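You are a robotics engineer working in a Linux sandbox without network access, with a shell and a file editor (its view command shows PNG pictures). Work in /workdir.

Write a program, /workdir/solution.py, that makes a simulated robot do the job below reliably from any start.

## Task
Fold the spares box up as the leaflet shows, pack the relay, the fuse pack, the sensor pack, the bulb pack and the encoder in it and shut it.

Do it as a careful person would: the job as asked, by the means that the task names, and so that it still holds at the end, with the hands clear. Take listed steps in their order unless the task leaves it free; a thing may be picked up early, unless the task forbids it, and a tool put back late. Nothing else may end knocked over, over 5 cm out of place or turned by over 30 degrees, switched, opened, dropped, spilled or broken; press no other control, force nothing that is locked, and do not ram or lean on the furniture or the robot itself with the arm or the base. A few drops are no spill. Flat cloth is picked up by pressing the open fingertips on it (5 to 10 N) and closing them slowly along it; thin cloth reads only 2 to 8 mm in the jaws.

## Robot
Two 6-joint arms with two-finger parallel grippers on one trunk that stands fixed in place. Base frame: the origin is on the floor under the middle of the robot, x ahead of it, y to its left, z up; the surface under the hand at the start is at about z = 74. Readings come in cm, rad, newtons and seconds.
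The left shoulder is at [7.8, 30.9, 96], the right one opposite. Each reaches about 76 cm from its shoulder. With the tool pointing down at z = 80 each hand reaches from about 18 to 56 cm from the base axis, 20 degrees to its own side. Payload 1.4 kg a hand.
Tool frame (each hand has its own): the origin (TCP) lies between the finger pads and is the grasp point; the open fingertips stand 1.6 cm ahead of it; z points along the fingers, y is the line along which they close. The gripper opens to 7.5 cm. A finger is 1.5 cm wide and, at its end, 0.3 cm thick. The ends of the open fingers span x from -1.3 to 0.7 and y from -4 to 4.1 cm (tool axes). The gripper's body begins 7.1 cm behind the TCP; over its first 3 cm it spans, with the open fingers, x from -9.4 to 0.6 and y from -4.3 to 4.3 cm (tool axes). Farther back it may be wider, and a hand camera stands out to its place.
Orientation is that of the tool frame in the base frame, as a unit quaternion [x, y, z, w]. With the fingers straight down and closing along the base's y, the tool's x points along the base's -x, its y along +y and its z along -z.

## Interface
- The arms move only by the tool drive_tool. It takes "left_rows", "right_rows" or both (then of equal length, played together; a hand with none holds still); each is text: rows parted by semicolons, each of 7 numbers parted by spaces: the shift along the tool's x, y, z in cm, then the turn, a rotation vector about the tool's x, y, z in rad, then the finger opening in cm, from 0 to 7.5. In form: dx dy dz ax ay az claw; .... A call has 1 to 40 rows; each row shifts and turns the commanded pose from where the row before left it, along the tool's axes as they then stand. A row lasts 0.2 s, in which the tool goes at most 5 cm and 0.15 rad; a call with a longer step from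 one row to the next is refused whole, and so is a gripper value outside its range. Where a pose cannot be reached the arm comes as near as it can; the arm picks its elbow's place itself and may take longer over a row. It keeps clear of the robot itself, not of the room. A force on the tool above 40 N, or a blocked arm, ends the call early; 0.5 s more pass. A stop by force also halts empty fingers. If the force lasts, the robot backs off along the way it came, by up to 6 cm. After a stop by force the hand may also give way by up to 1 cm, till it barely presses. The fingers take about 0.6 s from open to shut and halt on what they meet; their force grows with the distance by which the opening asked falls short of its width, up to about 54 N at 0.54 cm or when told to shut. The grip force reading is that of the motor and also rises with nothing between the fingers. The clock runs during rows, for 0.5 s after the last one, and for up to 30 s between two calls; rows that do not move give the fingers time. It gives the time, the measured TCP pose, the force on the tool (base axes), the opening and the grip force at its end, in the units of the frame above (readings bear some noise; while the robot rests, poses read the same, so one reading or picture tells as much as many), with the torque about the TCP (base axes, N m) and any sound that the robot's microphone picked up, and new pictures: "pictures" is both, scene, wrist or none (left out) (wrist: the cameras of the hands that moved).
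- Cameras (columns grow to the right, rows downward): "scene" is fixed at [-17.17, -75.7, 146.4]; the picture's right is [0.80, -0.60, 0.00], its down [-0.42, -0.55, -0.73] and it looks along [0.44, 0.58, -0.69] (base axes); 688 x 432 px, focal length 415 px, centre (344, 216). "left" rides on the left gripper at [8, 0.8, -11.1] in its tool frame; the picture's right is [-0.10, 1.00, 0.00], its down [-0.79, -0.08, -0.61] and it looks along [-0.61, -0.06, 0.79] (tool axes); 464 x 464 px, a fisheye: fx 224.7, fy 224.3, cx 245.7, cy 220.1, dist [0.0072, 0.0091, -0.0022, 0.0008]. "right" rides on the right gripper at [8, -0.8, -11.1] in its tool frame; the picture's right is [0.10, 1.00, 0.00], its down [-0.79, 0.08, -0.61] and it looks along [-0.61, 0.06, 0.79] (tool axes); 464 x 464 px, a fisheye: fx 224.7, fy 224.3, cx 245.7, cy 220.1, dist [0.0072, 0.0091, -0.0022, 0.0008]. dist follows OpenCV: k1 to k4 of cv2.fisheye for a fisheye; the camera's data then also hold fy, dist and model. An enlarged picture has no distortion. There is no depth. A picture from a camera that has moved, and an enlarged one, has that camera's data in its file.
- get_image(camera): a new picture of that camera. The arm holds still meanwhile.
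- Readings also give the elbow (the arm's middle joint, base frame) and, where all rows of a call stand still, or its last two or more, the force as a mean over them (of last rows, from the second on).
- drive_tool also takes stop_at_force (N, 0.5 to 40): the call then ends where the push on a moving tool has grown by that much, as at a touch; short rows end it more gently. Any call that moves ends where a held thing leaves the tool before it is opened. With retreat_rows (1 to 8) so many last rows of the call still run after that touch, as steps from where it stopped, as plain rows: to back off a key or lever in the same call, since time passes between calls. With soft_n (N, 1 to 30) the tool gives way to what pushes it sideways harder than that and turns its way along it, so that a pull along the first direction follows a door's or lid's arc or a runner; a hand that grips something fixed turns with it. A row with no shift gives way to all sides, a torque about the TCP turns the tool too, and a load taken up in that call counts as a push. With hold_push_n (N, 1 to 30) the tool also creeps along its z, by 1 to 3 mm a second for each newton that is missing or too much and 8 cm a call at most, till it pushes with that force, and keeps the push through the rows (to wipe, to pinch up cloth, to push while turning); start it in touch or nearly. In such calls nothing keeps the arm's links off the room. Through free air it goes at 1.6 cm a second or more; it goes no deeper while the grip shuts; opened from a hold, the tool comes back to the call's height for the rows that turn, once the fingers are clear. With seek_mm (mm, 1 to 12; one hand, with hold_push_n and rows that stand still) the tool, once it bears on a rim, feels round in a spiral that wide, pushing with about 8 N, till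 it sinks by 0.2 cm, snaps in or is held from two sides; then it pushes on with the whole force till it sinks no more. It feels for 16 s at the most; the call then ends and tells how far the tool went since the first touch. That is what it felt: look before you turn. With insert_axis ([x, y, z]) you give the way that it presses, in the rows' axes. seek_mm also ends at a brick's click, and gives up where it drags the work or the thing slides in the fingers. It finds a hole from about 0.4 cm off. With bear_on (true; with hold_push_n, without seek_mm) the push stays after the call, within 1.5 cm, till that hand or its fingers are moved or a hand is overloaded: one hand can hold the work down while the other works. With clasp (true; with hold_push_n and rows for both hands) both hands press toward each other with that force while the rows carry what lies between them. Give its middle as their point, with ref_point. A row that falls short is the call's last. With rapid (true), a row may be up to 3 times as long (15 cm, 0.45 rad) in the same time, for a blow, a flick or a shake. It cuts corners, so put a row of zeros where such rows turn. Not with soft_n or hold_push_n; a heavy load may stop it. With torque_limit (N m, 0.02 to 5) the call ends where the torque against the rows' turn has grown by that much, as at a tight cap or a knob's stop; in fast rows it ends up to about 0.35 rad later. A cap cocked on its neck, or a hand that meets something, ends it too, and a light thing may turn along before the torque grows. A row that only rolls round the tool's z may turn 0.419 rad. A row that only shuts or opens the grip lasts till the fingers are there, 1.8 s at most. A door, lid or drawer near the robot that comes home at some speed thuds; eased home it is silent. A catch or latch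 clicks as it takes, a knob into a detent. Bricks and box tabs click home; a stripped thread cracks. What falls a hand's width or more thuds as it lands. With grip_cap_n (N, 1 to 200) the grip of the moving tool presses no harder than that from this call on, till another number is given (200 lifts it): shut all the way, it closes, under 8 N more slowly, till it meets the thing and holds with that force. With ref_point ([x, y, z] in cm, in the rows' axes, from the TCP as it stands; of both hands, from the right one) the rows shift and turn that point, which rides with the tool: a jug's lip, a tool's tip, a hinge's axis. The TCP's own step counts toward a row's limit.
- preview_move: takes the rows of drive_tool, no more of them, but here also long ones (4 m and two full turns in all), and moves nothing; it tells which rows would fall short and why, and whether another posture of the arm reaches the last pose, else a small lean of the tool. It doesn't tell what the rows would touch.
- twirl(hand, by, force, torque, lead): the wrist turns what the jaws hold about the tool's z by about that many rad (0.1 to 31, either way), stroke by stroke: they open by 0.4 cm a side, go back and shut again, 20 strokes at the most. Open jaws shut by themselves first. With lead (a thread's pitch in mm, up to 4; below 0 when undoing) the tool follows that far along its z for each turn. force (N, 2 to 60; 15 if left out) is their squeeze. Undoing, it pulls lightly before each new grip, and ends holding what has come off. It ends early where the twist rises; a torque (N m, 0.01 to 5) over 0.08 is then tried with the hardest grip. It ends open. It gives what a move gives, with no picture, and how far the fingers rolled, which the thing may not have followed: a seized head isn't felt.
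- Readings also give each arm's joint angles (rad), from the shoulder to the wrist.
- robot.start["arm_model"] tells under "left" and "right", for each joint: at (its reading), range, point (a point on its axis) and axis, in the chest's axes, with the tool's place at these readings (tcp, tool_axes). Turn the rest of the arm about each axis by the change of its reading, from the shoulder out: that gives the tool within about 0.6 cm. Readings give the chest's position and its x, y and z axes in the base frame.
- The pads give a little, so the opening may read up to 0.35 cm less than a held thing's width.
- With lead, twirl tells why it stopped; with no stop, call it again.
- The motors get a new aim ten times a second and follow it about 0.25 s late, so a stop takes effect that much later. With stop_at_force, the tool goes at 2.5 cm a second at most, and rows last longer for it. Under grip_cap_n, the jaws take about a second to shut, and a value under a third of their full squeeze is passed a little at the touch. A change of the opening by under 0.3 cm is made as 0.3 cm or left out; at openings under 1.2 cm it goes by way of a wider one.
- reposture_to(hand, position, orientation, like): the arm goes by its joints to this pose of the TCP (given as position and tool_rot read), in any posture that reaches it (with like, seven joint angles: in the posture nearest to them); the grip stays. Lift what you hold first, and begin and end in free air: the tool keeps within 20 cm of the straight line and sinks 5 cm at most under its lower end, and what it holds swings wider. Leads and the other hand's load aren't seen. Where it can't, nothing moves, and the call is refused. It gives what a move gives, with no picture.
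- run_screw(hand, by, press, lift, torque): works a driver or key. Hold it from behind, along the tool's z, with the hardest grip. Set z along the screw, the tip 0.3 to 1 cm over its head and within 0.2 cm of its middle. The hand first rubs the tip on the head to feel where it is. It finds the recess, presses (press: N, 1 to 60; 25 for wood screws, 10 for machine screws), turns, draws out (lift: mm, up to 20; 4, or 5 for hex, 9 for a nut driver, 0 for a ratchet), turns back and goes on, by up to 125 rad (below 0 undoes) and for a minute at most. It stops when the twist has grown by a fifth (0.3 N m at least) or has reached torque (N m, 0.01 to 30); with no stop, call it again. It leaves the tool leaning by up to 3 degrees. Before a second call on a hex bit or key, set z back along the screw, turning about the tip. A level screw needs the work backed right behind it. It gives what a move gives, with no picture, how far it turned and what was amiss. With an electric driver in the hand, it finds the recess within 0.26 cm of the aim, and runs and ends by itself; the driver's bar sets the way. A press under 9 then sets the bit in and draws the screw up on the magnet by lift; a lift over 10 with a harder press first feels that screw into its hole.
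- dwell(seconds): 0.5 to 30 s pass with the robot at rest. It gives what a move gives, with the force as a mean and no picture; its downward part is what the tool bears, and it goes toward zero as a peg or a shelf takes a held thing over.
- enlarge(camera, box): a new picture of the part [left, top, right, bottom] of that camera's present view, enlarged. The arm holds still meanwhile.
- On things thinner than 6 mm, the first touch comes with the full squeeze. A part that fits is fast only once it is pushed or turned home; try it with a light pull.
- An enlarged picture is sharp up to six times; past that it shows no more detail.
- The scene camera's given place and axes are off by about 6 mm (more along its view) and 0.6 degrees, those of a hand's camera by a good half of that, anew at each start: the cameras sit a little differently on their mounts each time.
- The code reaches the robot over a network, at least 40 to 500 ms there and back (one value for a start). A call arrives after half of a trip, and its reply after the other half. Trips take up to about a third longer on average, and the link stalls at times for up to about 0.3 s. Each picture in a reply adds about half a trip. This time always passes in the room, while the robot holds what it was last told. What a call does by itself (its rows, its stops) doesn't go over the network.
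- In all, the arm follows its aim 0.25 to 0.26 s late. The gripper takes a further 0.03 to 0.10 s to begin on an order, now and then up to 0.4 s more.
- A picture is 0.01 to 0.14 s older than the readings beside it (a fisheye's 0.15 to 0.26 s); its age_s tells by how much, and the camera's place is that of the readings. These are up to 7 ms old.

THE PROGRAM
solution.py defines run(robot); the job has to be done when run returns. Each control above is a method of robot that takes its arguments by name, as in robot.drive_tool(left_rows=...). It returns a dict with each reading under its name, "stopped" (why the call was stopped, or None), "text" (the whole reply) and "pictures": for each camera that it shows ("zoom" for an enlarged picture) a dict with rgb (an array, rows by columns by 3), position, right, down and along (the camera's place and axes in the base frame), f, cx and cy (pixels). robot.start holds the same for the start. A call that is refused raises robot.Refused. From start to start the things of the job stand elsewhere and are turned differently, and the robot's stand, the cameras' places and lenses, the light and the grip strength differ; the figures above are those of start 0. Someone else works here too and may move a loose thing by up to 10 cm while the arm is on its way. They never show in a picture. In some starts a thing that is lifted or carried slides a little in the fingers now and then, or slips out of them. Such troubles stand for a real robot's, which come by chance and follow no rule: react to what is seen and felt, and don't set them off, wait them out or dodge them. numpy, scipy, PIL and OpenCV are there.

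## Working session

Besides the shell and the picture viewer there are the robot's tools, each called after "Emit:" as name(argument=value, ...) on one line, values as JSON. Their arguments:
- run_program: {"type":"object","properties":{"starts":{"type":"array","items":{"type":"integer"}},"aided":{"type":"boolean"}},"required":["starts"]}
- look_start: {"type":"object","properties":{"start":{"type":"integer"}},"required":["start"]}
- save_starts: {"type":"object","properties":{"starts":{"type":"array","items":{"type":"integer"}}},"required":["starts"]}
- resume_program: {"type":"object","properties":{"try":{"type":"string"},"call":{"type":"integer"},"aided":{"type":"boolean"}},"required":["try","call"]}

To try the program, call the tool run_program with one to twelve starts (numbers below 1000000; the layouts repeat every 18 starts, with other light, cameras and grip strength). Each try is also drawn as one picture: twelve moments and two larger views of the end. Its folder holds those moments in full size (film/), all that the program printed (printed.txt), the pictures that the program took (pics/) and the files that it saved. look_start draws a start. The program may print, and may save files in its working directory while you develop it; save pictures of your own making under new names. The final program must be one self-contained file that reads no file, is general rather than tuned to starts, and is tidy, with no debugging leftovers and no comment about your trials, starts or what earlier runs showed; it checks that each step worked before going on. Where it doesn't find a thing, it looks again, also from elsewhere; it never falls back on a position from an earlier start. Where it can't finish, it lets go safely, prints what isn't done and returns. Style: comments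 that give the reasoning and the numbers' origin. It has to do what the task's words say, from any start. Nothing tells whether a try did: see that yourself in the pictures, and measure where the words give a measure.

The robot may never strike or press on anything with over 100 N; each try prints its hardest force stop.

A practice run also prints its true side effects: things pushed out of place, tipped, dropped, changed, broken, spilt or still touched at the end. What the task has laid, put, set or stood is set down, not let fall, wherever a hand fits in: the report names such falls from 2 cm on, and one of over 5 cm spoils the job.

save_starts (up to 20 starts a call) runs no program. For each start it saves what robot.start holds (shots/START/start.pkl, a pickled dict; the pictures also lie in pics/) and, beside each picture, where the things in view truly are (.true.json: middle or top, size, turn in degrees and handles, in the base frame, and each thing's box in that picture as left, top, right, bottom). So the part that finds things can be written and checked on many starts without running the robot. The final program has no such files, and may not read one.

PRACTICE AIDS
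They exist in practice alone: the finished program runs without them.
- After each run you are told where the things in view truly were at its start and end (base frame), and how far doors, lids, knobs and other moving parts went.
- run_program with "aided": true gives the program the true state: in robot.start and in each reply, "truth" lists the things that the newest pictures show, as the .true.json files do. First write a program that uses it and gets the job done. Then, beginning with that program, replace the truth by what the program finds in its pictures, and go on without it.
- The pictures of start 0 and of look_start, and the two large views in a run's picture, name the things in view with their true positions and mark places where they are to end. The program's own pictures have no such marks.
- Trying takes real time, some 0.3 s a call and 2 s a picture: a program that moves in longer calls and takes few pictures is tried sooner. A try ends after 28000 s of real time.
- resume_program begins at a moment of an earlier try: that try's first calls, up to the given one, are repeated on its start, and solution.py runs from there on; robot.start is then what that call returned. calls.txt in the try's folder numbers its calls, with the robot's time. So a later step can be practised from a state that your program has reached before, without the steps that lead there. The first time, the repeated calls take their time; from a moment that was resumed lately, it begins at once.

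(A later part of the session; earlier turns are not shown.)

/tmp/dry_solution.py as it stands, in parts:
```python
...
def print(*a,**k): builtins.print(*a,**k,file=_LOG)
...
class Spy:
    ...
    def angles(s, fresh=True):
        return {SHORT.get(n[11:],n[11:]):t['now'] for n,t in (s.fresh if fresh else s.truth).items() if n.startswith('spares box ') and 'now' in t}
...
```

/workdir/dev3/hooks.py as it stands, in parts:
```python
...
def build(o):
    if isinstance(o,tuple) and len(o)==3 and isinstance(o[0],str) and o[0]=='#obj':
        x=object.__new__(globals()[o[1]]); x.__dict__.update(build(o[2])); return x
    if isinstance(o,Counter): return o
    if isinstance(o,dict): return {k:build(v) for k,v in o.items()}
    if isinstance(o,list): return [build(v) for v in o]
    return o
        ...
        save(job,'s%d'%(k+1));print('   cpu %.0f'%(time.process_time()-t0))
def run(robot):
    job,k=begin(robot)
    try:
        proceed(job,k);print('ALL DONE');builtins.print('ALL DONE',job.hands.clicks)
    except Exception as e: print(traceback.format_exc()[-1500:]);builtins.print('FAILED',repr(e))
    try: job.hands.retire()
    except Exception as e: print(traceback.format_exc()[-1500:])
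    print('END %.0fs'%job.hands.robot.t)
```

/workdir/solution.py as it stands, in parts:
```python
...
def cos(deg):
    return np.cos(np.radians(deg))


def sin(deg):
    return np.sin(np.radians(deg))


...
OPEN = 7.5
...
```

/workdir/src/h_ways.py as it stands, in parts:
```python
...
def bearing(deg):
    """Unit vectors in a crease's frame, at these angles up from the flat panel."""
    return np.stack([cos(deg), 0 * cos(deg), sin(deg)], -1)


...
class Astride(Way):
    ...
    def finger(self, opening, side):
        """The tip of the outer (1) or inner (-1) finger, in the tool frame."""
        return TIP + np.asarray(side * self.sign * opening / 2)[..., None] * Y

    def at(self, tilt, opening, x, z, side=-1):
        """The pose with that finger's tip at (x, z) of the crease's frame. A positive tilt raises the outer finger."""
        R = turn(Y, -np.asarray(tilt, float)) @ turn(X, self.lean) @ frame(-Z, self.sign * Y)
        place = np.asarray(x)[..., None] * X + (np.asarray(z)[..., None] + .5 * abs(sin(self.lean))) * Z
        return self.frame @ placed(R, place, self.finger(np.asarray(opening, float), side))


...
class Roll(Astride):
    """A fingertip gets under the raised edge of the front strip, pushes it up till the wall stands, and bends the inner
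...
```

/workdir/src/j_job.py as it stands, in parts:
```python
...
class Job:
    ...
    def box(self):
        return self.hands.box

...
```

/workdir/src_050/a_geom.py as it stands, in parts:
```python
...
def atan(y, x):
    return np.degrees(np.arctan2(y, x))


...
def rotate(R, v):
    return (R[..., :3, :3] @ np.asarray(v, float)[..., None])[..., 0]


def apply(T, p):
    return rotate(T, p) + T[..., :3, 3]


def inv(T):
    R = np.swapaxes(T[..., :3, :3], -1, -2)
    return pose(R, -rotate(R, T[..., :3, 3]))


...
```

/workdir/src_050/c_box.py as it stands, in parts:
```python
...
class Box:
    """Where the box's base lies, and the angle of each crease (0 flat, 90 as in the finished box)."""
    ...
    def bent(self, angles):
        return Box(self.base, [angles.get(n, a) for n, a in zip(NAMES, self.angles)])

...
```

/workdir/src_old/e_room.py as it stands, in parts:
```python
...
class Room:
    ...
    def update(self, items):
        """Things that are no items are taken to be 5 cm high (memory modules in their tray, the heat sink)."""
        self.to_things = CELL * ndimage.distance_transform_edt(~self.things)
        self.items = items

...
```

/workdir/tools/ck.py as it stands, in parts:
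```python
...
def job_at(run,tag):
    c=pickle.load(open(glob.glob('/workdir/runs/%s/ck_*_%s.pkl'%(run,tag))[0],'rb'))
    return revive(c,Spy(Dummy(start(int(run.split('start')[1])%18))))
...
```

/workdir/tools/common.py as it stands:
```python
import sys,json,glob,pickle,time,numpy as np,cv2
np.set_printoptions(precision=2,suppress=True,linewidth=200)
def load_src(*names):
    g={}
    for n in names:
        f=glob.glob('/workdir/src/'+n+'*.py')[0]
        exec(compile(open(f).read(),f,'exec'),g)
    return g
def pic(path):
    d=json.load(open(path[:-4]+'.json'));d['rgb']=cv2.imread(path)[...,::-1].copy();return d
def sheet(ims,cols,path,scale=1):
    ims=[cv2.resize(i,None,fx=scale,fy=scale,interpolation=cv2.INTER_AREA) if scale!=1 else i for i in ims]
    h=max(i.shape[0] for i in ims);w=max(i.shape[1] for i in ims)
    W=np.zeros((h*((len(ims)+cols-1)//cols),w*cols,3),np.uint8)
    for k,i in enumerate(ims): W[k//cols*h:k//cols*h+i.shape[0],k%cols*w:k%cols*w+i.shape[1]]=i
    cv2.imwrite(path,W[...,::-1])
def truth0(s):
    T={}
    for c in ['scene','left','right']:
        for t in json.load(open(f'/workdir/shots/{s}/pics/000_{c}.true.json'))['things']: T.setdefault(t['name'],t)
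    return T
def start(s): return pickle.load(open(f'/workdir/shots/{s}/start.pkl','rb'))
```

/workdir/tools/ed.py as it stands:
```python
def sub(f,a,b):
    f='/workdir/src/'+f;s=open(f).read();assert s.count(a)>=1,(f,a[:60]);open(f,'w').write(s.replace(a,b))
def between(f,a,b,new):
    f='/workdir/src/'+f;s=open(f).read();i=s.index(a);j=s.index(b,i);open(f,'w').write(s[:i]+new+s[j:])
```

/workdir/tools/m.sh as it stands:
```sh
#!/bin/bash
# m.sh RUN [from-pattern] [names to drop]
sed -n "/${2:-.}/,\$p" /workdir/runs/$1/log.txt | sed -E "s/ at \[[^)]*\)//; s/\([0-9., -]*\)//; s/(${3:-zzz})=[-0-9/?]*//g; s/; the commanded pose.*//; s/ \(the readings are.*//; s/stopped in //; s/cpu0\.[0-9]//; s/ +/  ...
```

```bash
cd /workdir/tools; export OMP_NUM_THREADS=1 OPENBLAS_NUM_THREADS=1; cat > t18.py <<'EOF'
from ck import *
for front,first in ((0,25),(0,51),(52,107)):
    b=Box(np.eye(4)).bent({'front':front,'top':first/2,'inner':first/2})
    w=Roll(b,'left',0,1,0,-50);F=inv(w.frame)
    print(front,first,'bent',w.bent)
    for k in list(range(0,len(w.path),4))+[len(w.path)-7]:
        M=F@w.path[k]
        print('  k%d bend %.0f'%(k,w.angles[k]),'in',apply(M,w.finger(w.claws[k],-1))[::2],'out',apply(M,w.finger(w.claws[k],1))[::2],'tilt %.0f claw %.1f'%(atan(M[0,2],-M[2,2]),w.claws[k]),'push',rotate(F,w.pushes[k])[::2])
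EOF
python t18.py
```

```text
0 25 bent 30
  k0 bend 25 in [9.26 0.68] out [9.26 0.68] tilt -50 claw 0.0 push [-3.69 -1.32]
  k4 bend 25 in [8.61 2.65] out [8.73 2.5 ] tilt -50 claw 0.2 push [-4.72 -0.22]
  k8 bend 25 in [7.49 4.31] out [9.01 2.5 ] tilt -50 claw 2.4 push [-4.57 -1.2 ]
  k12 bend 25 in [5.89 5.46] out [8.38 2.5 ] tilt -50 claw 3.9 push [-4.22 -2.12]
  k16 bend 25 in [4.47 6.15] out [7.53 2.5 ] tilt -50 claw 4.8 push [-3.04 -1.81]
  k20 bend 25 in [3.05 6.52] out [6.42 2.5 ] tilt -50 claw 5.2 push [-2.17 -1.03]
  k24 bend 25 in [1.65 6.83] out [5.28 2.5 ] tilt -50 claw 5.6 push [-1.84 -0.82]
  k28 bend 25 in [0.2  7.02] out [3.16 3.49] tilt -50 claw 4.6 push [-1.69 -0.71]
  k32 bend 31 in [-0.74  6.94] out [2.1 3.8] tilt -48 claw 4.2 push [-3.5  -1.07]
  k36 bend 43 in [-1.11  6.77] out [1.65 3.8 ] tilt -47 claw 4.1 push [-3.5  -1.88]
  k40 bend 55 in [-1.44  6.53] out [1.17 3.8 ] tilt -46 claw 3.8 push [-3.38 -3.39]
  k44 bend 68 in [-1.71  6.23] out [0.83 3.8 ] tilt -44 claw 3.5 push [-3.25 -5.01]
  k48 bend 80 in [-1.93  5.89] out [0.55 3.8 ] tilt -40 claw 3.2 push [-3.11 -6.63]
  k52 bend 92 in [-2.07  5.51] out [0.29 3.8 ] tilt -36 claw 2.9 push [-3.   -8.04]
  k56 bend 104 in [-2.13  5.12] out [0.19 3.8 ] tilt -30 claw 2.7 push [-3.   -8.28]
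  k60 bend 116 in [-2.17  4.7 ] out [0.15 3.71] tilt -23 claw 2.5 push [-2.97 -8.4 ]
  k64 bend 128 in [-2.48  3.99] out [0.15 3.2 ] tilt -17 claw 2.7 push [-2.7  -7.36]
  k68 bend 140 in [-2.54  3.15] out [0.15 2.66] tilt -10 claw 2.7 push [-2.42 -6.32]
  k72 bend 153 in [-2.28  2.37] out [0.15 2.2 ] tilt -4 claw 2.4 push [-2.14 -5.37]
  k76 bend 165 in [-1.66  2.05] out [0.15 2.05] tilt 0 claw 1.8 push [-1.85 -4.76]
  k80 bend 177 in [-1.    1.87] out [0.15 1.87] tilt 0 claw 1.1 push [-1.57 -4.15]
  k75 bend 162 in [-1.82  2.12] out [0.15 2.12] tilt 0 claw 2.0 push [-1.93 -4.91]
0 51 bent 30
  k0 bend 51 in [7.37 1.46] out [7.37 1.46] tilt -50 claw 0.0 push [-1.06 -0.54]
  k4 bend 51 in [6.22 2.7 ] out [6.39 2.5 ] tilt -50 claw 0.3 push [-2.93  0.33]
  k8 bend 51 in [5.51 3.9 ] out [6.69 2.5 ] tilt -50 claw 1.8 push [-2.56  0.15]
  k12 bend 51 in [4.58 4.97] out [6.65 2.5 ] tilt -50 claw 3.2 push [-2.26  0.12]
  k16 bend 51 in [3.45 5.81] out [6.23 2.5 ] tilt -50 claw 4.3 push [-2.18 -0.17]
  k20 bend 51 in [2.17 6.4 ] out [5.44 2.5 ] tilt -50 claw 5.1 push [-2.09 -0.43]
  k24 bend 51 in [0.79 6.71] out [4.21 2.63] tilt -50 claw 5.3 push [-1.95 -0.84]
  k28 bend 51 in [-0.62  6.73] out [1.99 3.61] tilt -50 claw 4.1 push [-1.74 -1.22]
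  k32 bend 57 in [-1.48  6.49] out [1.11 3.8 ] tilt -46 claw 3.7 push [-3.37 -3.6 ]
  k36 bend 69 in [-1.74  6.19] out [0.8 3.8] tilt -43 claw 3.5 push [-3.23 -5.2 ]
  k40 bend 81 in [-1.95  5.85] out [0.52 3.8 ] tilt -40 claw 3.2 push [-3.1 -6.8]
  k44 bend 93 in [-2.08  5.48] out [0.28 3.8 ] tilt -35 claw 2.9 push [-3.   -8.06]
  k48 bend 105 in [-2.13  5.09] out [0.18 3.8 ] tilt -29 claw 2.6 push [-3.  -8.3]
  k52 bend 117 in [-2.2   4.66] out [0.15 3.67] tilt -23 claw 2.5 push [-2.95 -8.33]
  k56 bend 129 in [-2.49  3.94] out [0.15 3.17] tilt -16 claw 2.8 push [-2.68 -7.3 ]
  k60 bend 141 in [-2.54  3.12] out [0.15 2.64] tilt -10 claw 2.7 push [-2.41 -6.27]
  k64 bend 153 in [-2.26  2.36] out [0.15 2.2 ] tilt -4 claw 2.4 push [-2.13 -5.35]
  k68 bend 165 in [-1.65  2.05] out [0.15 2.05] tilt 0 claw 1.8 push [-1.85 -4.75]
  k72 bend 177 in [-1.    1.87] out [0.15 1.87] tilt 0 claw 1.1 push [-1.57 -4.15]
  k67 bend 162 in [-1.81  2.11] out [0.15 2.11] tilt 0 claw 2.0 push [-1.92 -4.9 ]
52 107 bent 15
  k0 bend 107 in [1.95 5.1 ] out [ 6.77 -0.65] tilt -50 claw 7.5 push [-3.33  0.83]
  k4 bend 107 in [0.85 5.39] out [3.39 2.36] tilt -50 claw 4.0 push [-3.43  0.12]
  k8 bend 107 in [-0.29  5.45] out [1.45 3.52] tilt -48 claw 2.6 push [-3.38 -0.6 ]
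  k12 bend 107 in [-1.42  5.27] out [0.69 3.74] tilt -36 claw 2.6 push [-3.18 -1.29]
  k16 bend 110 in [-2.13  4.92] out [0.15 3.79] tilt -26 claw 2.6 push [-3.  -8.4]
  k20 bend 122 in [-2.36  4.36] out [0.15 3.45] tilt -20 claw 2.7 push [-2.84 -7.88]
  k24 bend 134 in [-2.54  3.58] out [0.15 2.94] tilt -14 claw 2.8 push [-2.56 -6.84]
  k28 bend 147 in [-2.48  2.71] out [0.15 2.38] tilt -7 claw 2.6 push [-2.28 -5.8 ]
  k32 bend 159 in [-1.98  2.19] out [0.15 2.17] tilt -1 claw 2.1 push [-2.   -5.06]
  k36 bend 171 in [-1.34  1.94] out [0.15 1.94] tilt 0 claw 1.5 push [-1.71 -4.46]
  k33 bend 162 in [-1.82  2.12] out [0.15 2.12] tilt 0 claw 2.0 push [-1.93 -4.91]
```

```bash
cd /workdir/tools; export OMP_NUM_THREADS=1 OPENBLAS_NUM_THREADS=1; cat > /tmp/e3.py <<'EOF'
from ed import *
between('h_ways.py','        claws = np.maximum((np.where(up < 90','        self.path, self.points = self.at(tilts, self.claws','''        outside = (np.where(up < 90, .15, np.interp(bend, [55, 90], [1, .15])) - (tips * bearing(up - 90)).sum(1)) / np.maximum(sin(up - tilts), .3)
        below = ((tips * bearing(up)).sum(1) - 3.8) / np.maximum(-cos(up - tilts), .1)
        widest = np.maximum((tips[:, 2] - 2.5) / sin(-tilt), outside * (bend > 90))          # it keeps 2.5 cm off the table
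        self.claws = np.clip(np.minimum(np.maximum(outside, below), widest), 0, OPEN)
''')
EOF
PYTHONPATH=. python /tmp/e3.py; python t18.py | tail -12; cd ..; sed -i 's/        proceed(job,k);print/        proceed(job,k,LAST);print/; s/^def run(robot):/LAST=99\ndef run(robot):/' dev3/hooks.py; cat build.sh; sed 's/^LAST=99/LAST=4/' dev3/hooks.py > dev3/hooks4.py; ./build.sh dev3/hooks4.py; tail -12 solution.py
```

```text
52 107 bent 15
  k0 bend 107 in [1.95 5.1 ] out [4.13 2.5 ] tilt -50 claw 3.4 push [-3.33  0.83]
  k4 bend 107 in [0.85 5.39] out [3.28 2.5 ] tilt -50 claw 3.8 push [-3.43  0.12]
  k8 bend 107 in [-0.29  5.45] out [1.45 3.52] tilt -48 claw 2.6 push [-3.38 -0.6 ]
  k12 bend 107 in [-1.42  5.27] out [0.69 3.74] tilt -36 claw 2.6 push [-3.18 -1.29]
  k16 bend 110 in [-2.13  4.92] out [0.15 3.79] tilt -26 claw 2.6 push [-3.  -8.4]
  k20 bend 122 in [-2.36  4.36] out [0.15 3.45] tilt -20 claw 2.7 push [-2.84 -7.88]
  k24 bend 134 in [-2.54  3.58] out [0.15 2.94] tilt -14 claw 2.8 push [-2.56 -6.84]
  k28 bend 147 in [-2.48  2.71] out [0.15 2.38] tilt -7 claw 2.6 push [-2.28 -5.8 ]
  k32 bend 159 in [-1.98  2.19] out [0.15 2.17] tilt -1 claw 2.1 push [-2.   -5.06]
  k36 bend 171 in [-1.34  1.94] out [0.15 1.94] tilt 0 claw 1.5 push [-1.71 -4.46]
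  k33 bend 162 in [-1.82  2.12] out [0.15 2.12] tilt 0 claw 2.0 push [-1.93 -4.91]
#!/bin/bash
cd /workdir; cat src/*.py "$@" > solution.py; python3 -c "import ast;ast.parse(open('solution.py').read())"
            room_picture(job.hands,'room.png')
            for i in job.hands.loose: print('  ',i.name,job.hands.robot.item(i))
        save(job,'s%d'%(k+1));print('   cpu %.0f'%(time.process_time()-t0))
LAST=4
def run(robot):
    job,k=begin(robot)
    try:
        proceed(job,k,LAST);print('ALL DONE');builtins.print('ALL DONE',job.hands.clicks)
    except Exception as e: print(traceback.format_exc()[-1500:]);builtins.print('FAILED',repr(e))
    try: job.hands.retire()
    except Exception as e: print(traceback.format_exc()[-1500:])
    print('END %.0fs'%job.hands.robot.t)
```

Emit:
resume_program(try="050_start13", call=306, aided=true)

```text
start 13: the program crashed; ended at 830 s after 0 calls; force stops 0; side effects: none; picture: runs/051_start13/film.png
truly, at the start (base frame, cm): spares box middle [49.1, -21.6, 74.1], turned 160.0 degrees; relay middle [38.6, 15.0, 75.1], turned 178.0 degrees; spares box inside top [49.0, -21.8, 74.3], turned 160.0 degrees; fuse pack middle [35.0, 2.1, 74.9], turned -111.0 degrees; sensor pack middle [51.5, 8.0, 75.1], turned 10.0 degrees; bulb pack middle [67.1, -4.0, 75.0], turned 165.0 degrees; encoder middle [61.8, 8.0, 75.2], turned -76.0 degrees; spares box right side middle [37.7, -17.6, 74.1], turned to 0.0 degrees (shut 90.0, open 0.0); spares box right front ear middle [41.3, -7.5, 74.1], turned to -0.0 degrees (shut 90.0, open 0.0); spares box right back ear middle [34.2, -27.5, 74.1], turned to 0.0 degrees (shut 90.0, open 0.0); test plate middle [51.6, 52.5, 75.5], turned -90.0 degrees; heat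 sink middle [40.1, 32.0, 75.5], turned -90.0 degrees; spares box front wall middle [52.6, -11.7, 74.1], turned to -0.0 degrees (shut 90.0, open 0.0); spares box back wall middle [45.5, -31.6, 74.1], turned to -0.0 degrees (shut 90.0, open 0.0); spares box wall top middle [53.6, -9.1, 74.1], turned to -0.0 degrees (shut 90.0, open 0.0); spares box inner wall middle [54.5, -6.6, 74.1], turned to 0.0 degrees (shut 90.0, open 0.0)
truly, at the end (base frame, cm): spares box middle [37.0, -15.0, 74.1], turned -145.0 degrees; relay middle [38.6, 15.0, 75.1], turned 178.0 degrees; spares box inside top [37.1, -15.1, 74.3], turned -145.0 degrees; fuse pack middle [33.3, 37.7, 74.9], turned 0.0 degrees; sensor pack middle [51.5, 8.0, 75.1], turned 10.0 degrees; bulb pack middle [34.4, 25.6, 75.0], turned -138.0 degrees; encoder middle [61.8, 8.0, 75.2], turned -76.0 degrees; spares box right back ear middle [35.4, -25.7, 77.1], turned to 91.3 degrees (shut 90.0, open 0.0); spares box back wall middle [43.1, -23.6, 74.2], turned to 0.1 degrees (shut 90.0, open 0.0); spares box right side middle [28.7, -20.8, 76.5], turned to 77.6 degrees (shut 90.0, open 0.0); spares box left back ear middle [47.8, -17.2, 77.1], turned to 86.3 degrees (shut 90.0, open 0.0); spares box lid middle [48.9, -31.9, 74.2], turned to -0.1 degrees (shut 90.0, open 0.0); spares box right lid wing middle [40.1, -38.5, 74.2], turned to 0.1 degrees (shut 90.0, open 0.0); spares box right front ear middle [26.7, -13.1, 77.1], turned to 96.0 degrees (shut 90.0, open 0.0); spares box left side middle [45.4, -9.1, 76.5], turned to 77.5 degrees (shut 90.0, open 0.0); spares box left front ear middle [38.4, -4.2, 77.1], turned to 85.5 degrees (shut 90.0, open 0.0)
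truly, parts that move: spares box right side turns from 90 (shut) to 0 (open) degrees: 0 at the start, 0 to 140.5 on the way, 77.6 at the end; spares box right front ear turns from 90 (shut) to 0 (open) degrees: -0 at the start, -12.5 to 162.2 on the way, 96 at the end; spares box right back ear turns from 90 (shut) to 0 (open) degrees: 0 at the start, -12.5 to 153.2 on the way, 91.3 at the end; spares box front wall turns from 90 (shut) to 0 (open) degrees: -0 at the start, -0 to 0.7 on the way, 0.1 at the end; spares box back wall turns from 90 (shut) to 0 (open) degrees: -0 at the start, -0.8 to 1.6 on the way, 0.1 at the end; spares box wall top turns from 90 (shut) to 0 (open) degrees: -0 at the start, -0.1 to 0.2 on the way, 0.2 at the end; spares box inner wall turns from 90 (shut) to 0 (open) degrees: 0 at the start, 0 to 0 on the way, -0 at the end; spares box right lid wing turns from 90 (shut) to 0 (open) degrees: 0 at the start, 0 to 0.1 on the way, 0.1 at the end
Traceback (most recent call last):
  File "solution.py", line 2385, in run
    job,k=begin(robot)
          ~~~~~^^^^^^^
  File "solution.py", line 2373, in begin
    if robot.start['time_s']>0: return restore(spy)
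                                       ~~~~~~~^^^^^
  File "solution.py", line 2346, in restore
    job=revive(c,spy);job.hands.now.update(st); spy.n=c[0]; spy.truth={**c[5],**spy.truth}
  File "solution.py", line 2335, in revive
    old=build(c[6]);job=Job(spy)
                        ~~~^^^^^
  File "solution.py", line 1544, in __init__
    self.hands = Hands(robot)
                 ~~~~~^^^^^^^
  File "solution.py", line 731, in __init__
    self.arm = {h: Arm(robot.start, h) for h in HANDS}
                   ~~~^^^^^^^^^^^^^^^^
  File "solution.py", line 146, in __init__
    self.mount = inv(self.read_pose(self.joints(start[hand + "_joint angles"]))) @ camera_pose(start["pictures"][hand])
                                                                                               ~~~~~~~~~~~~~~~~~^^^^^^
KeyError: 'left'
```

```bash
cd /workdir; ls -t runs | head -2
```

```text
051_start13
050_start14
```

```bash
cd /workdir; python - <<'EOF'
s=open('dev3/hooks.py').read()
s=s.replace("""    old=build(c[6]);job=Job(spy)
    job.hands.__dict__.update(old.hands.__dict__);job.planner.spurned=list(old.planner.spurned)
    job.__dict__.update({k:v for k,v in old.__dict__.items() if k not in('hands','planner','tried')})
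""","""    job=build(c[6]);job.hands.robot=spy;job.planner.hands=job.hands;job.tried=(None,)
""")
open('dev3/hooks.py','w').write(s)
EOF
sed 's/^LAST=99/LAST=4/' dev3/hooks.py > dev3/hooks4.py; ./build.sh dev3/hooks4.py; cd tools; python -c "
from ck import *
j=job_at('050_start13','s3');print(j.box.angles,j.planner.spurned,j.packed,j.hands.claw)"
```

```text
[ 0.    0.    0.    0.   -0.   -0.   -0.   79.3  95.93 95.05 -0.   -0.   78.6  85.18 86.63 -0.    0.  ] [('Fold', 'right side', 5, 28, 'right', 1, -15)] {} {'left': np.float64(0.0), 'right': np.float64(7.5)}
```

Emit:
resume_program(try="050_start13", call=306, aided=true)

```text
start 13: the program ran to its end; ended at 1176 s after 152 calls; force stops 0; side effects: none; picture: runs/052_start13/film.png
truly, at the start (base frame, cm): spares box middle [49.1, -21.6, 74.1], turned 160.0 degrees; relay middle [38.6, 15.0, 75.1], turned 178.0 degrees; spares box inside top [49.0, -21.8, 74.3], turned 160.0 degrees; fuse pack middle [35.0, 2.1, 74.9], turned -111.0 degrees; sensor pack middle [51.5, 8.0, 75.1], turned 10.0 degrees; bulb pack middle [67.1, -4.0, 75.0], turned 165.0 degrees; encoder middle [61.8, 8.0, 75.2], turned -76.0 degrees; spares box right side middle [37.7, -17.6, 74.1], turned to 0.0 degrees (shut 90.0, open 0.0); spares box right front ear middle [41.3, -7.5, 74.1], turned to -0.0 degrees (shut 90.0, open 0.0); spares box right back ear middle [34.2, -27.5, 74.1], turned to 0.0 degrees (shut 90.0, open 0.0); test plate middle [51.6, 52.5, 75.5], turned -90.0 degrees; heat sink middle [40.1, 32.0, 75.5], turned -90.0 degrees; spares box front wall middle [52.6, -11.7, 74.1], turned to -0.0 degrees (shut 90.0, open 0.0); spares box back wall middle [45.5, -31.6, 74.1], turned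 to -0.0 degrees (shut 90.0, open 0.0); spares box wall top middle [53.6, -9.1, 74.1], turned to -0.0 degrees (shut 90.0, open 0.0); spares box inner wall middle [54.5, -6.6, 74.1], turned to 0.0 degrees (shut 90.0, open 0.0)
truly, at the end (base frame, cm): spares box middle [37.9, -13.2, 74.1], turned -168.0 degrees; relay middle [38.6, 15.0, 75.1], turned 178.0 degrees; spares box inside top [38.0, -13.4, 74.3], turned -168.0 degrees; fuse pack middle [33.3, 37.7, 74.9], turned 0.0 degrees; sensor pack middle [51.5, 8.0, 75.1], turned 10.0 degrees; encoder middle [61.8, 8.0, 75.2], turned -76.0 degrees; spares box right lid wing middle [31.4, -36.0, 74.2], turned to 0.4 degrees (shut 90.0, open 0.0); red memory module middle [50.4, 29.2, 76.4], turned -90.0 degrees; spares box lid flap middle [44.2, -42.8, 74.2], turned to 0.0 degrees (shut 90.0, open 0.0); processor fan middle [40.1, 21.0, 74.7], turned -90.0 degrees; test plate middle [51.6, 52.5, 75.5], turned -90.0 degrees; red memory module middle [54.4, 29.2, 76.4], turned -90.0 degrees; spares box lid middle [42.2, -33.4, 74.1], turned to -0.0 degrees (shut 90.0, open 0.0); spares box right back ear middle [32.7, -22.3, 76.5], turned to 90.2 degrees (shut 90.0, open 0.0); yellow power module middle [58.4, 29.2, 76.6], turned 0.0 degrees; processor middle [51.1, 18.2, 76.0], turned -90.0 degrees
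truly, parts that move: spares box right side turns from 90 (shut) to 0 (open) degrees: 0 at the start, 0 to 92 on the way, 90 at the end; spares box right front ear turns from 90 (shut) to 0 (open) degrees: -0 at the start, -0 to 96 on the way, 89.6 at the end; spares box right back ear turns from 90 (shut) to 0 (open) degrees: 0 at the start, 0 to 91.3 on the way, 90.2 at the end; spares box front wall turns from 90 (shut) to 0 (open) degrees: -0 at the start, -0.2 to 90.7 on the way, 89.4 at the end; spares box back wall turns from 90 (shut) to 0 (open) degrees: -0 at the start, -0.5 to 0.2 on the way, 0 at the end; spares box wall top turns from 90 (shut) to 0 (open) degrees: -0 at the start, -0 to 98.1 on the way, 83.9 at the end; spares box inner wall turns from 90 (shut) to 0 (open) degrees: 0 at the start, -0.1 to 106.6 on the way, 95.1 at the end; spares box left back ear turns from 90 (shut) to 0 (open) degrees: 86.3 at the start, 85.3 to 86.3 on the way, 85.3 at the end
ALL DONE 2
```

```bash
cd /workdir; r=$(ls -t runs | head -1); tools/m.sh $r "raising" 'Rbe|Lbe' | head -90
```

```text
===== raising the front wall and locking it over the ears
 plan: here None there 4.0 ('Fold', 'top', 0, 42, 'right', 1, -15)
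draw ('Hold', 'right side', 'right', 3, -1, 0, 0.0, 2.2, np.int64, 0) [ 42.5 -17.5] -145
 look[308 837s] r ok d [-0.26 0.08 0.02] 0.2 Rside=78/78 Rfe=96/96 Lside=78/78? Lfe=86/86 
 look[317 852s] r ok d [0.03 0.26 0.02] -0.1 Rside=83/84 Rfe=97/96 Lside=78/78? Lfe=86/85 
('Fold', 'top', 0, 49, 'right', 1, -15) None cost 2.8
 look[319 858s] r ok d [ 0.04 -0.05 -0.12] 0.1 Rside=85/84 Rfe=96/96 Lside=80/78 Lfe=85/85 
 edge 6.90: in [-1.1 0.54 -0.22] out [ 5.49 0.61 -0.43] tilt -1.7 op 6.59 g13 F [-1 -1 26]
 [326] STOP row 15 (right hand): the held thing left the tool
 [327] STOP row 1 (right hand): the held thing left the tool
 bent: in [-0.46 0.55 -0.11] out [2.99 0.53 3.67] tilt 47.5 op 5.11 g0 F [ 0 3 24]
 look[332 900s] r ok d [-0.25 1.18 0.04] 0.2 top=13/17 inner=7/1 Rside=85/84 Rfe=96/96 Lside=80/78 Lfe=85/85 
('Fold', 'top', 1, 49, 'right', 1, -15) None cost 2.1
 edge 6.90: in [-1.83 0.81 -0.25] out [ 4.94 0.84 -0.34] tilt -0.8 op 6.77 g15 F [ 0 4 27]
 bent: in [-1.65 0.44 -0.05] out [2.21 0.43 3.4 ] tilt 41.7 op 5.18 g7 F [ 0 0 27]
 look[344 938s] r ok d [-0.18 0.82 0.07] 0.3 top=23/30 inner=14/3 Rside=84/84 Rfe=95/96 Lside=80/78 Lfe=86/85 
 plan: here None there 4.6 ('Roll', 2, -50, 'left', 1, 0)
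draw ('Hold', 'right side', 'right', 3, -1, 0, 0.0, 2.2, np.int64, 0) [ 38. -12.5] -166
 look[346 949s] r ok d [0.21 0.09 0.04] -0.1 top=23/30 inner=14/3? Rside=86/84 Rfe=95/96 Lside=79/78? Lfe=85/85 
 look[355 965s] r ok d [0.18 0.1 0.08] 0.3 top=23/30 inner=14/3? Rside=89/84 Rfe=95/96 Lside=79/78? Lfe=86/85 
('Roll', 2, -50, 'left', 1, 0) ('Hold', 'right side', 'right', 3, 1, -36, 18.0, 2.2, np.int64, 11) cost 3.7
straighten ('Hold', 'left side', 'right', 3, 1, 0, 0.0, 2.2, np.int64, 0)
 look[357 970s] r ok d [-0.09 -0.17 -0.12] -0.3 top=23/30 inner=14/3? Rside=88/84? Rfe=95/96 Lside=79/78 Lfe=85/85 
('Roll', 2, -50, 'left', 1, 0) ('Hold', 'right side', 'right', 3, 1, -36, 18.0, 2.2, np.int64, 11) cost 3.8
 look[368 994s] r ok d [0.14 0.63 0.02] 1.6 top=24/30 inner=14/3 Rside=88/84 Rfe=95/96 Lside=83/86? Lfe=86/85 
 look[374 1004s] l ok d [ 0.13 -1.96 -0.01] -0.2 top=25/30 inner=15/3 Rside=90/90 Rfe=96/96 Lside=84/86? Lfe=86/85 
 swayed: in [0.4 1.38 2.28] out [0.58 1.37 2.25] tilt -10.7 op 0.18 g52 F [ 1 -8 21]
 under: in [8.79 0.32 1.73] out [8.79 0.32 1.73] tilt -51.0 op 0.00 g36 F [-1 3 4]
 up: in [2.06 0.39 6.07] out [5.74 0.49 1.77] tilt -49.5 op 5.66 g0 F [0 6 2]
 righted: in [-0.14 1.1 2.3 ] out [0.04 1.09 2.3 ] tilt -0.9 op 0.18 g52 F [-3 -6 19]
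 up: in [0.12 0.31 6.05] out [2.94 0.41 3.02] tilt -47.1 op 4.14 g2 F [-2 8 2]
 FAILED the front wall does not come up
 look[391 1038s] r ok d [0.03 0.57 0.02] -1.9 front=24/19 top=24/46 inner=25/3 Rside=87/84 Rfe=95/96 Lside=85/86 Lfe=85/85 cpu2.5
('Roll', -2, -50, 'left', 1, -15) ('Hold', 'right side', 'right', 3, 1, -36, 18.0, 2.2, np.int64, 11) cost 4.4
('Roll', -2, -50, 'left', 1, -15) ('Hold', 'right side', 'right', 3, 1, -36, 18.0, 2.2, np.int64, 11) cost 4.4
 look[395 1050s] r ok d [-0.43 0.24 -0.04] 0.1 front=23/19 top=24/46 inner=25/3 Rside=86/84 Rfe=95/96 Lside=86/86? Lfe=85/85 
 look[400 1058s] l ok d [ 0.72 -0.58 -0.1 ] -0.5 front=22/19 top=23/46 inner=25/3 Rside=88/91 Rfe=95/96 Lside=88/86? Lfe=85/85 
 swayed: in [0.62 0.64 1.99] out [0.84 0.65 1.95] tilt -10.4 op 0.22 g52 F [ 2 -4 19]
 under: in [5.31 0. 4.14] out [ 5.85 -0.03 3.43] tilt -52.7 op 0.89 g0 F [-1 3 3]
 up: in [0.89 0.18 6.15] out [4.28 0.17 2.18] tilt -49.5 op 5.22 g0 F [-4 8 3]
 righted: in [0.02 0.47 2.15] out [0.24 0.47 2.15] tilt -0.9 op 0.22 g52 F [-3 -4 16]
 up: in [-1.32 0.09 6.16] out [1.5 0.05 3.16] tilt -46.9 op 4.11 g0 F [-3 5 2]
 goal 70 at 70 lag -0.7 off [-0.02 -0.14 -0.84] fw -0.9 op 3.5 g0
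 goal 91 at 91 lag -0.5 off [ 0.05 0.14 -0.51] fw -1.5 op 3.0 g2
 goal 113 at 113 lag -0.1 off [ 0.04 0.49 -0.34] fw -1.7 op 2.6 g4
 goal 134 at 128 lag 1.0 off [-0.03 0.73 0.64] fw -0.5 op 2.9 g0
 goal 149 at 131 lag 1.3 off [-0.08 0.73 1.33] fw 1.1 op 2.7 g6
 goal 153 at 134 lag 1.3 off [-0.01 0.71 1.34] fw 2.6 op 2.5 g9
 goal 156 at 134 lag 1.1 off [-0.1 0.61 1.34] fw 3.9 op 2.4 g8
 goal 156 at 134 lag 1.0 off [-0.05 0.49 1.28] fw 5.1 op 2.4 g8
 goal 156 at 137 lag 0.7 off [-0.01 0.27 1.16] fw 6.0 op 2.4 g7
 goal 159 at 137 lag 0.6 off [-0.02 0.23 1.12] fw 6.7 op 2.2 g6
 [420] STOP row 1 (left hand): the held thing left the tool
 goal 159 at 159 lag -0.1 off [-0.03 -0.23 0.26] fw 6.6 op 2.1 g3
 goal 162 at 162 lag 0.0 off [ 0.12 -0.02 0.06] fw 6.6 op 2.1 g2
 squeeze -8 1.6 0 200: in [-1.67 0.02 2.66] out [-0.57 -0.01 2.51] tilt -8.6 op 1.11 g52 F [ 4 -3 6]
 squeeze 0 1.6 0 200: in [-1.61 0.03 2.51] out [-0.57 0.01 2.47] tilt -2.5 op 1.04 g49 F [-5 10 3]
 squeeze 0 0.5 20 10: in [-1.57 0.33 0.75] out [-0.39 0.32 0.72] tilt -1.4 op 1.18 g12 F [ 1 2 21]
 squeeze 0 0.5 20 6: in [-1.7 0.33 -0.11] out [-0.41 0.32 -0.14] tilt -1.4 op 1.29 g5 F [ 3 0 19]
 squeeze 0 0.5 14 40: in [-1.42 0.28 -0.07] out [-0.49 0.27 -0.09] tilt -1.5 op 0.93 g39 F [ 1 2 12]
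 squeeze 8 0.5 14 40: in [-1.32 0.23 -0.07] out [-0.36 0.23 0.01] tilt 5.0 op 0.96 g41 F [-4 14 13]
 squeeze 0 0.8 0 20: in [-1.46 0.06 0.3 ] out [-0.57 0.04 0.29] tilt -0.5 op 0.89 g16 F [ 4 -4 -1]
 look[439 1130s] l ok d [0.08 0.45 0.06] -1.4 front=91/90 top=90/78 inner=90/101 Rside=91/90 Rfe=90/90 Lside=90/89 Lfe=90/90 cpu2.0
('Hold', 'front', 2, 18.0, 'right', 1, 0) None cost 0.8
 look[442 1142s] r ok d [-0.07 -0.01 0.01] 0.1 front=91/90 top=90/78 inner=90/101 Rside=90/90 Rfe=90/90 Lside=91/89 Lfe=90/90 
 squeeze -8 1.6 0 200: in [-1.71 0.07 2.04] out [-0.87 0.07 1.9 ] tilt -9.4 op 0.85 g52 F [-1 -1 3]
 squeeze 0 1.6 0 200: in [-1.9 -0.05 1.95] out [-1.05 -0.05 1.89] tilt -3.8 op 0.85 g53 F [2 3 4]
 [449] heard: click, click
 squeeze 0 0.5 20 10: in [-2.36 0.01 -0.15] out [-1.44 0.01 -0.22] tilt -4.2 op 0.93 g9 F [-3 0 18]
 squeeze 0 0.8 0 20: in [-2.29 0.31 0.43] out [-1.4 0.31 0.37] tilt -3.9 op 0.89 g20 F [-5 -3 0]
 look[454 1165s] r ok d [0.17 1.31 0.05] 0.0 front=90/89 top=90/84 inner=90/95 Rside=91/90 Rfe=90/90 Lside=91/89 Lfe=90/90 cpu1.9
CK 454 s4 1165s
 cpu 27
ALL DONE
END 1176s
```

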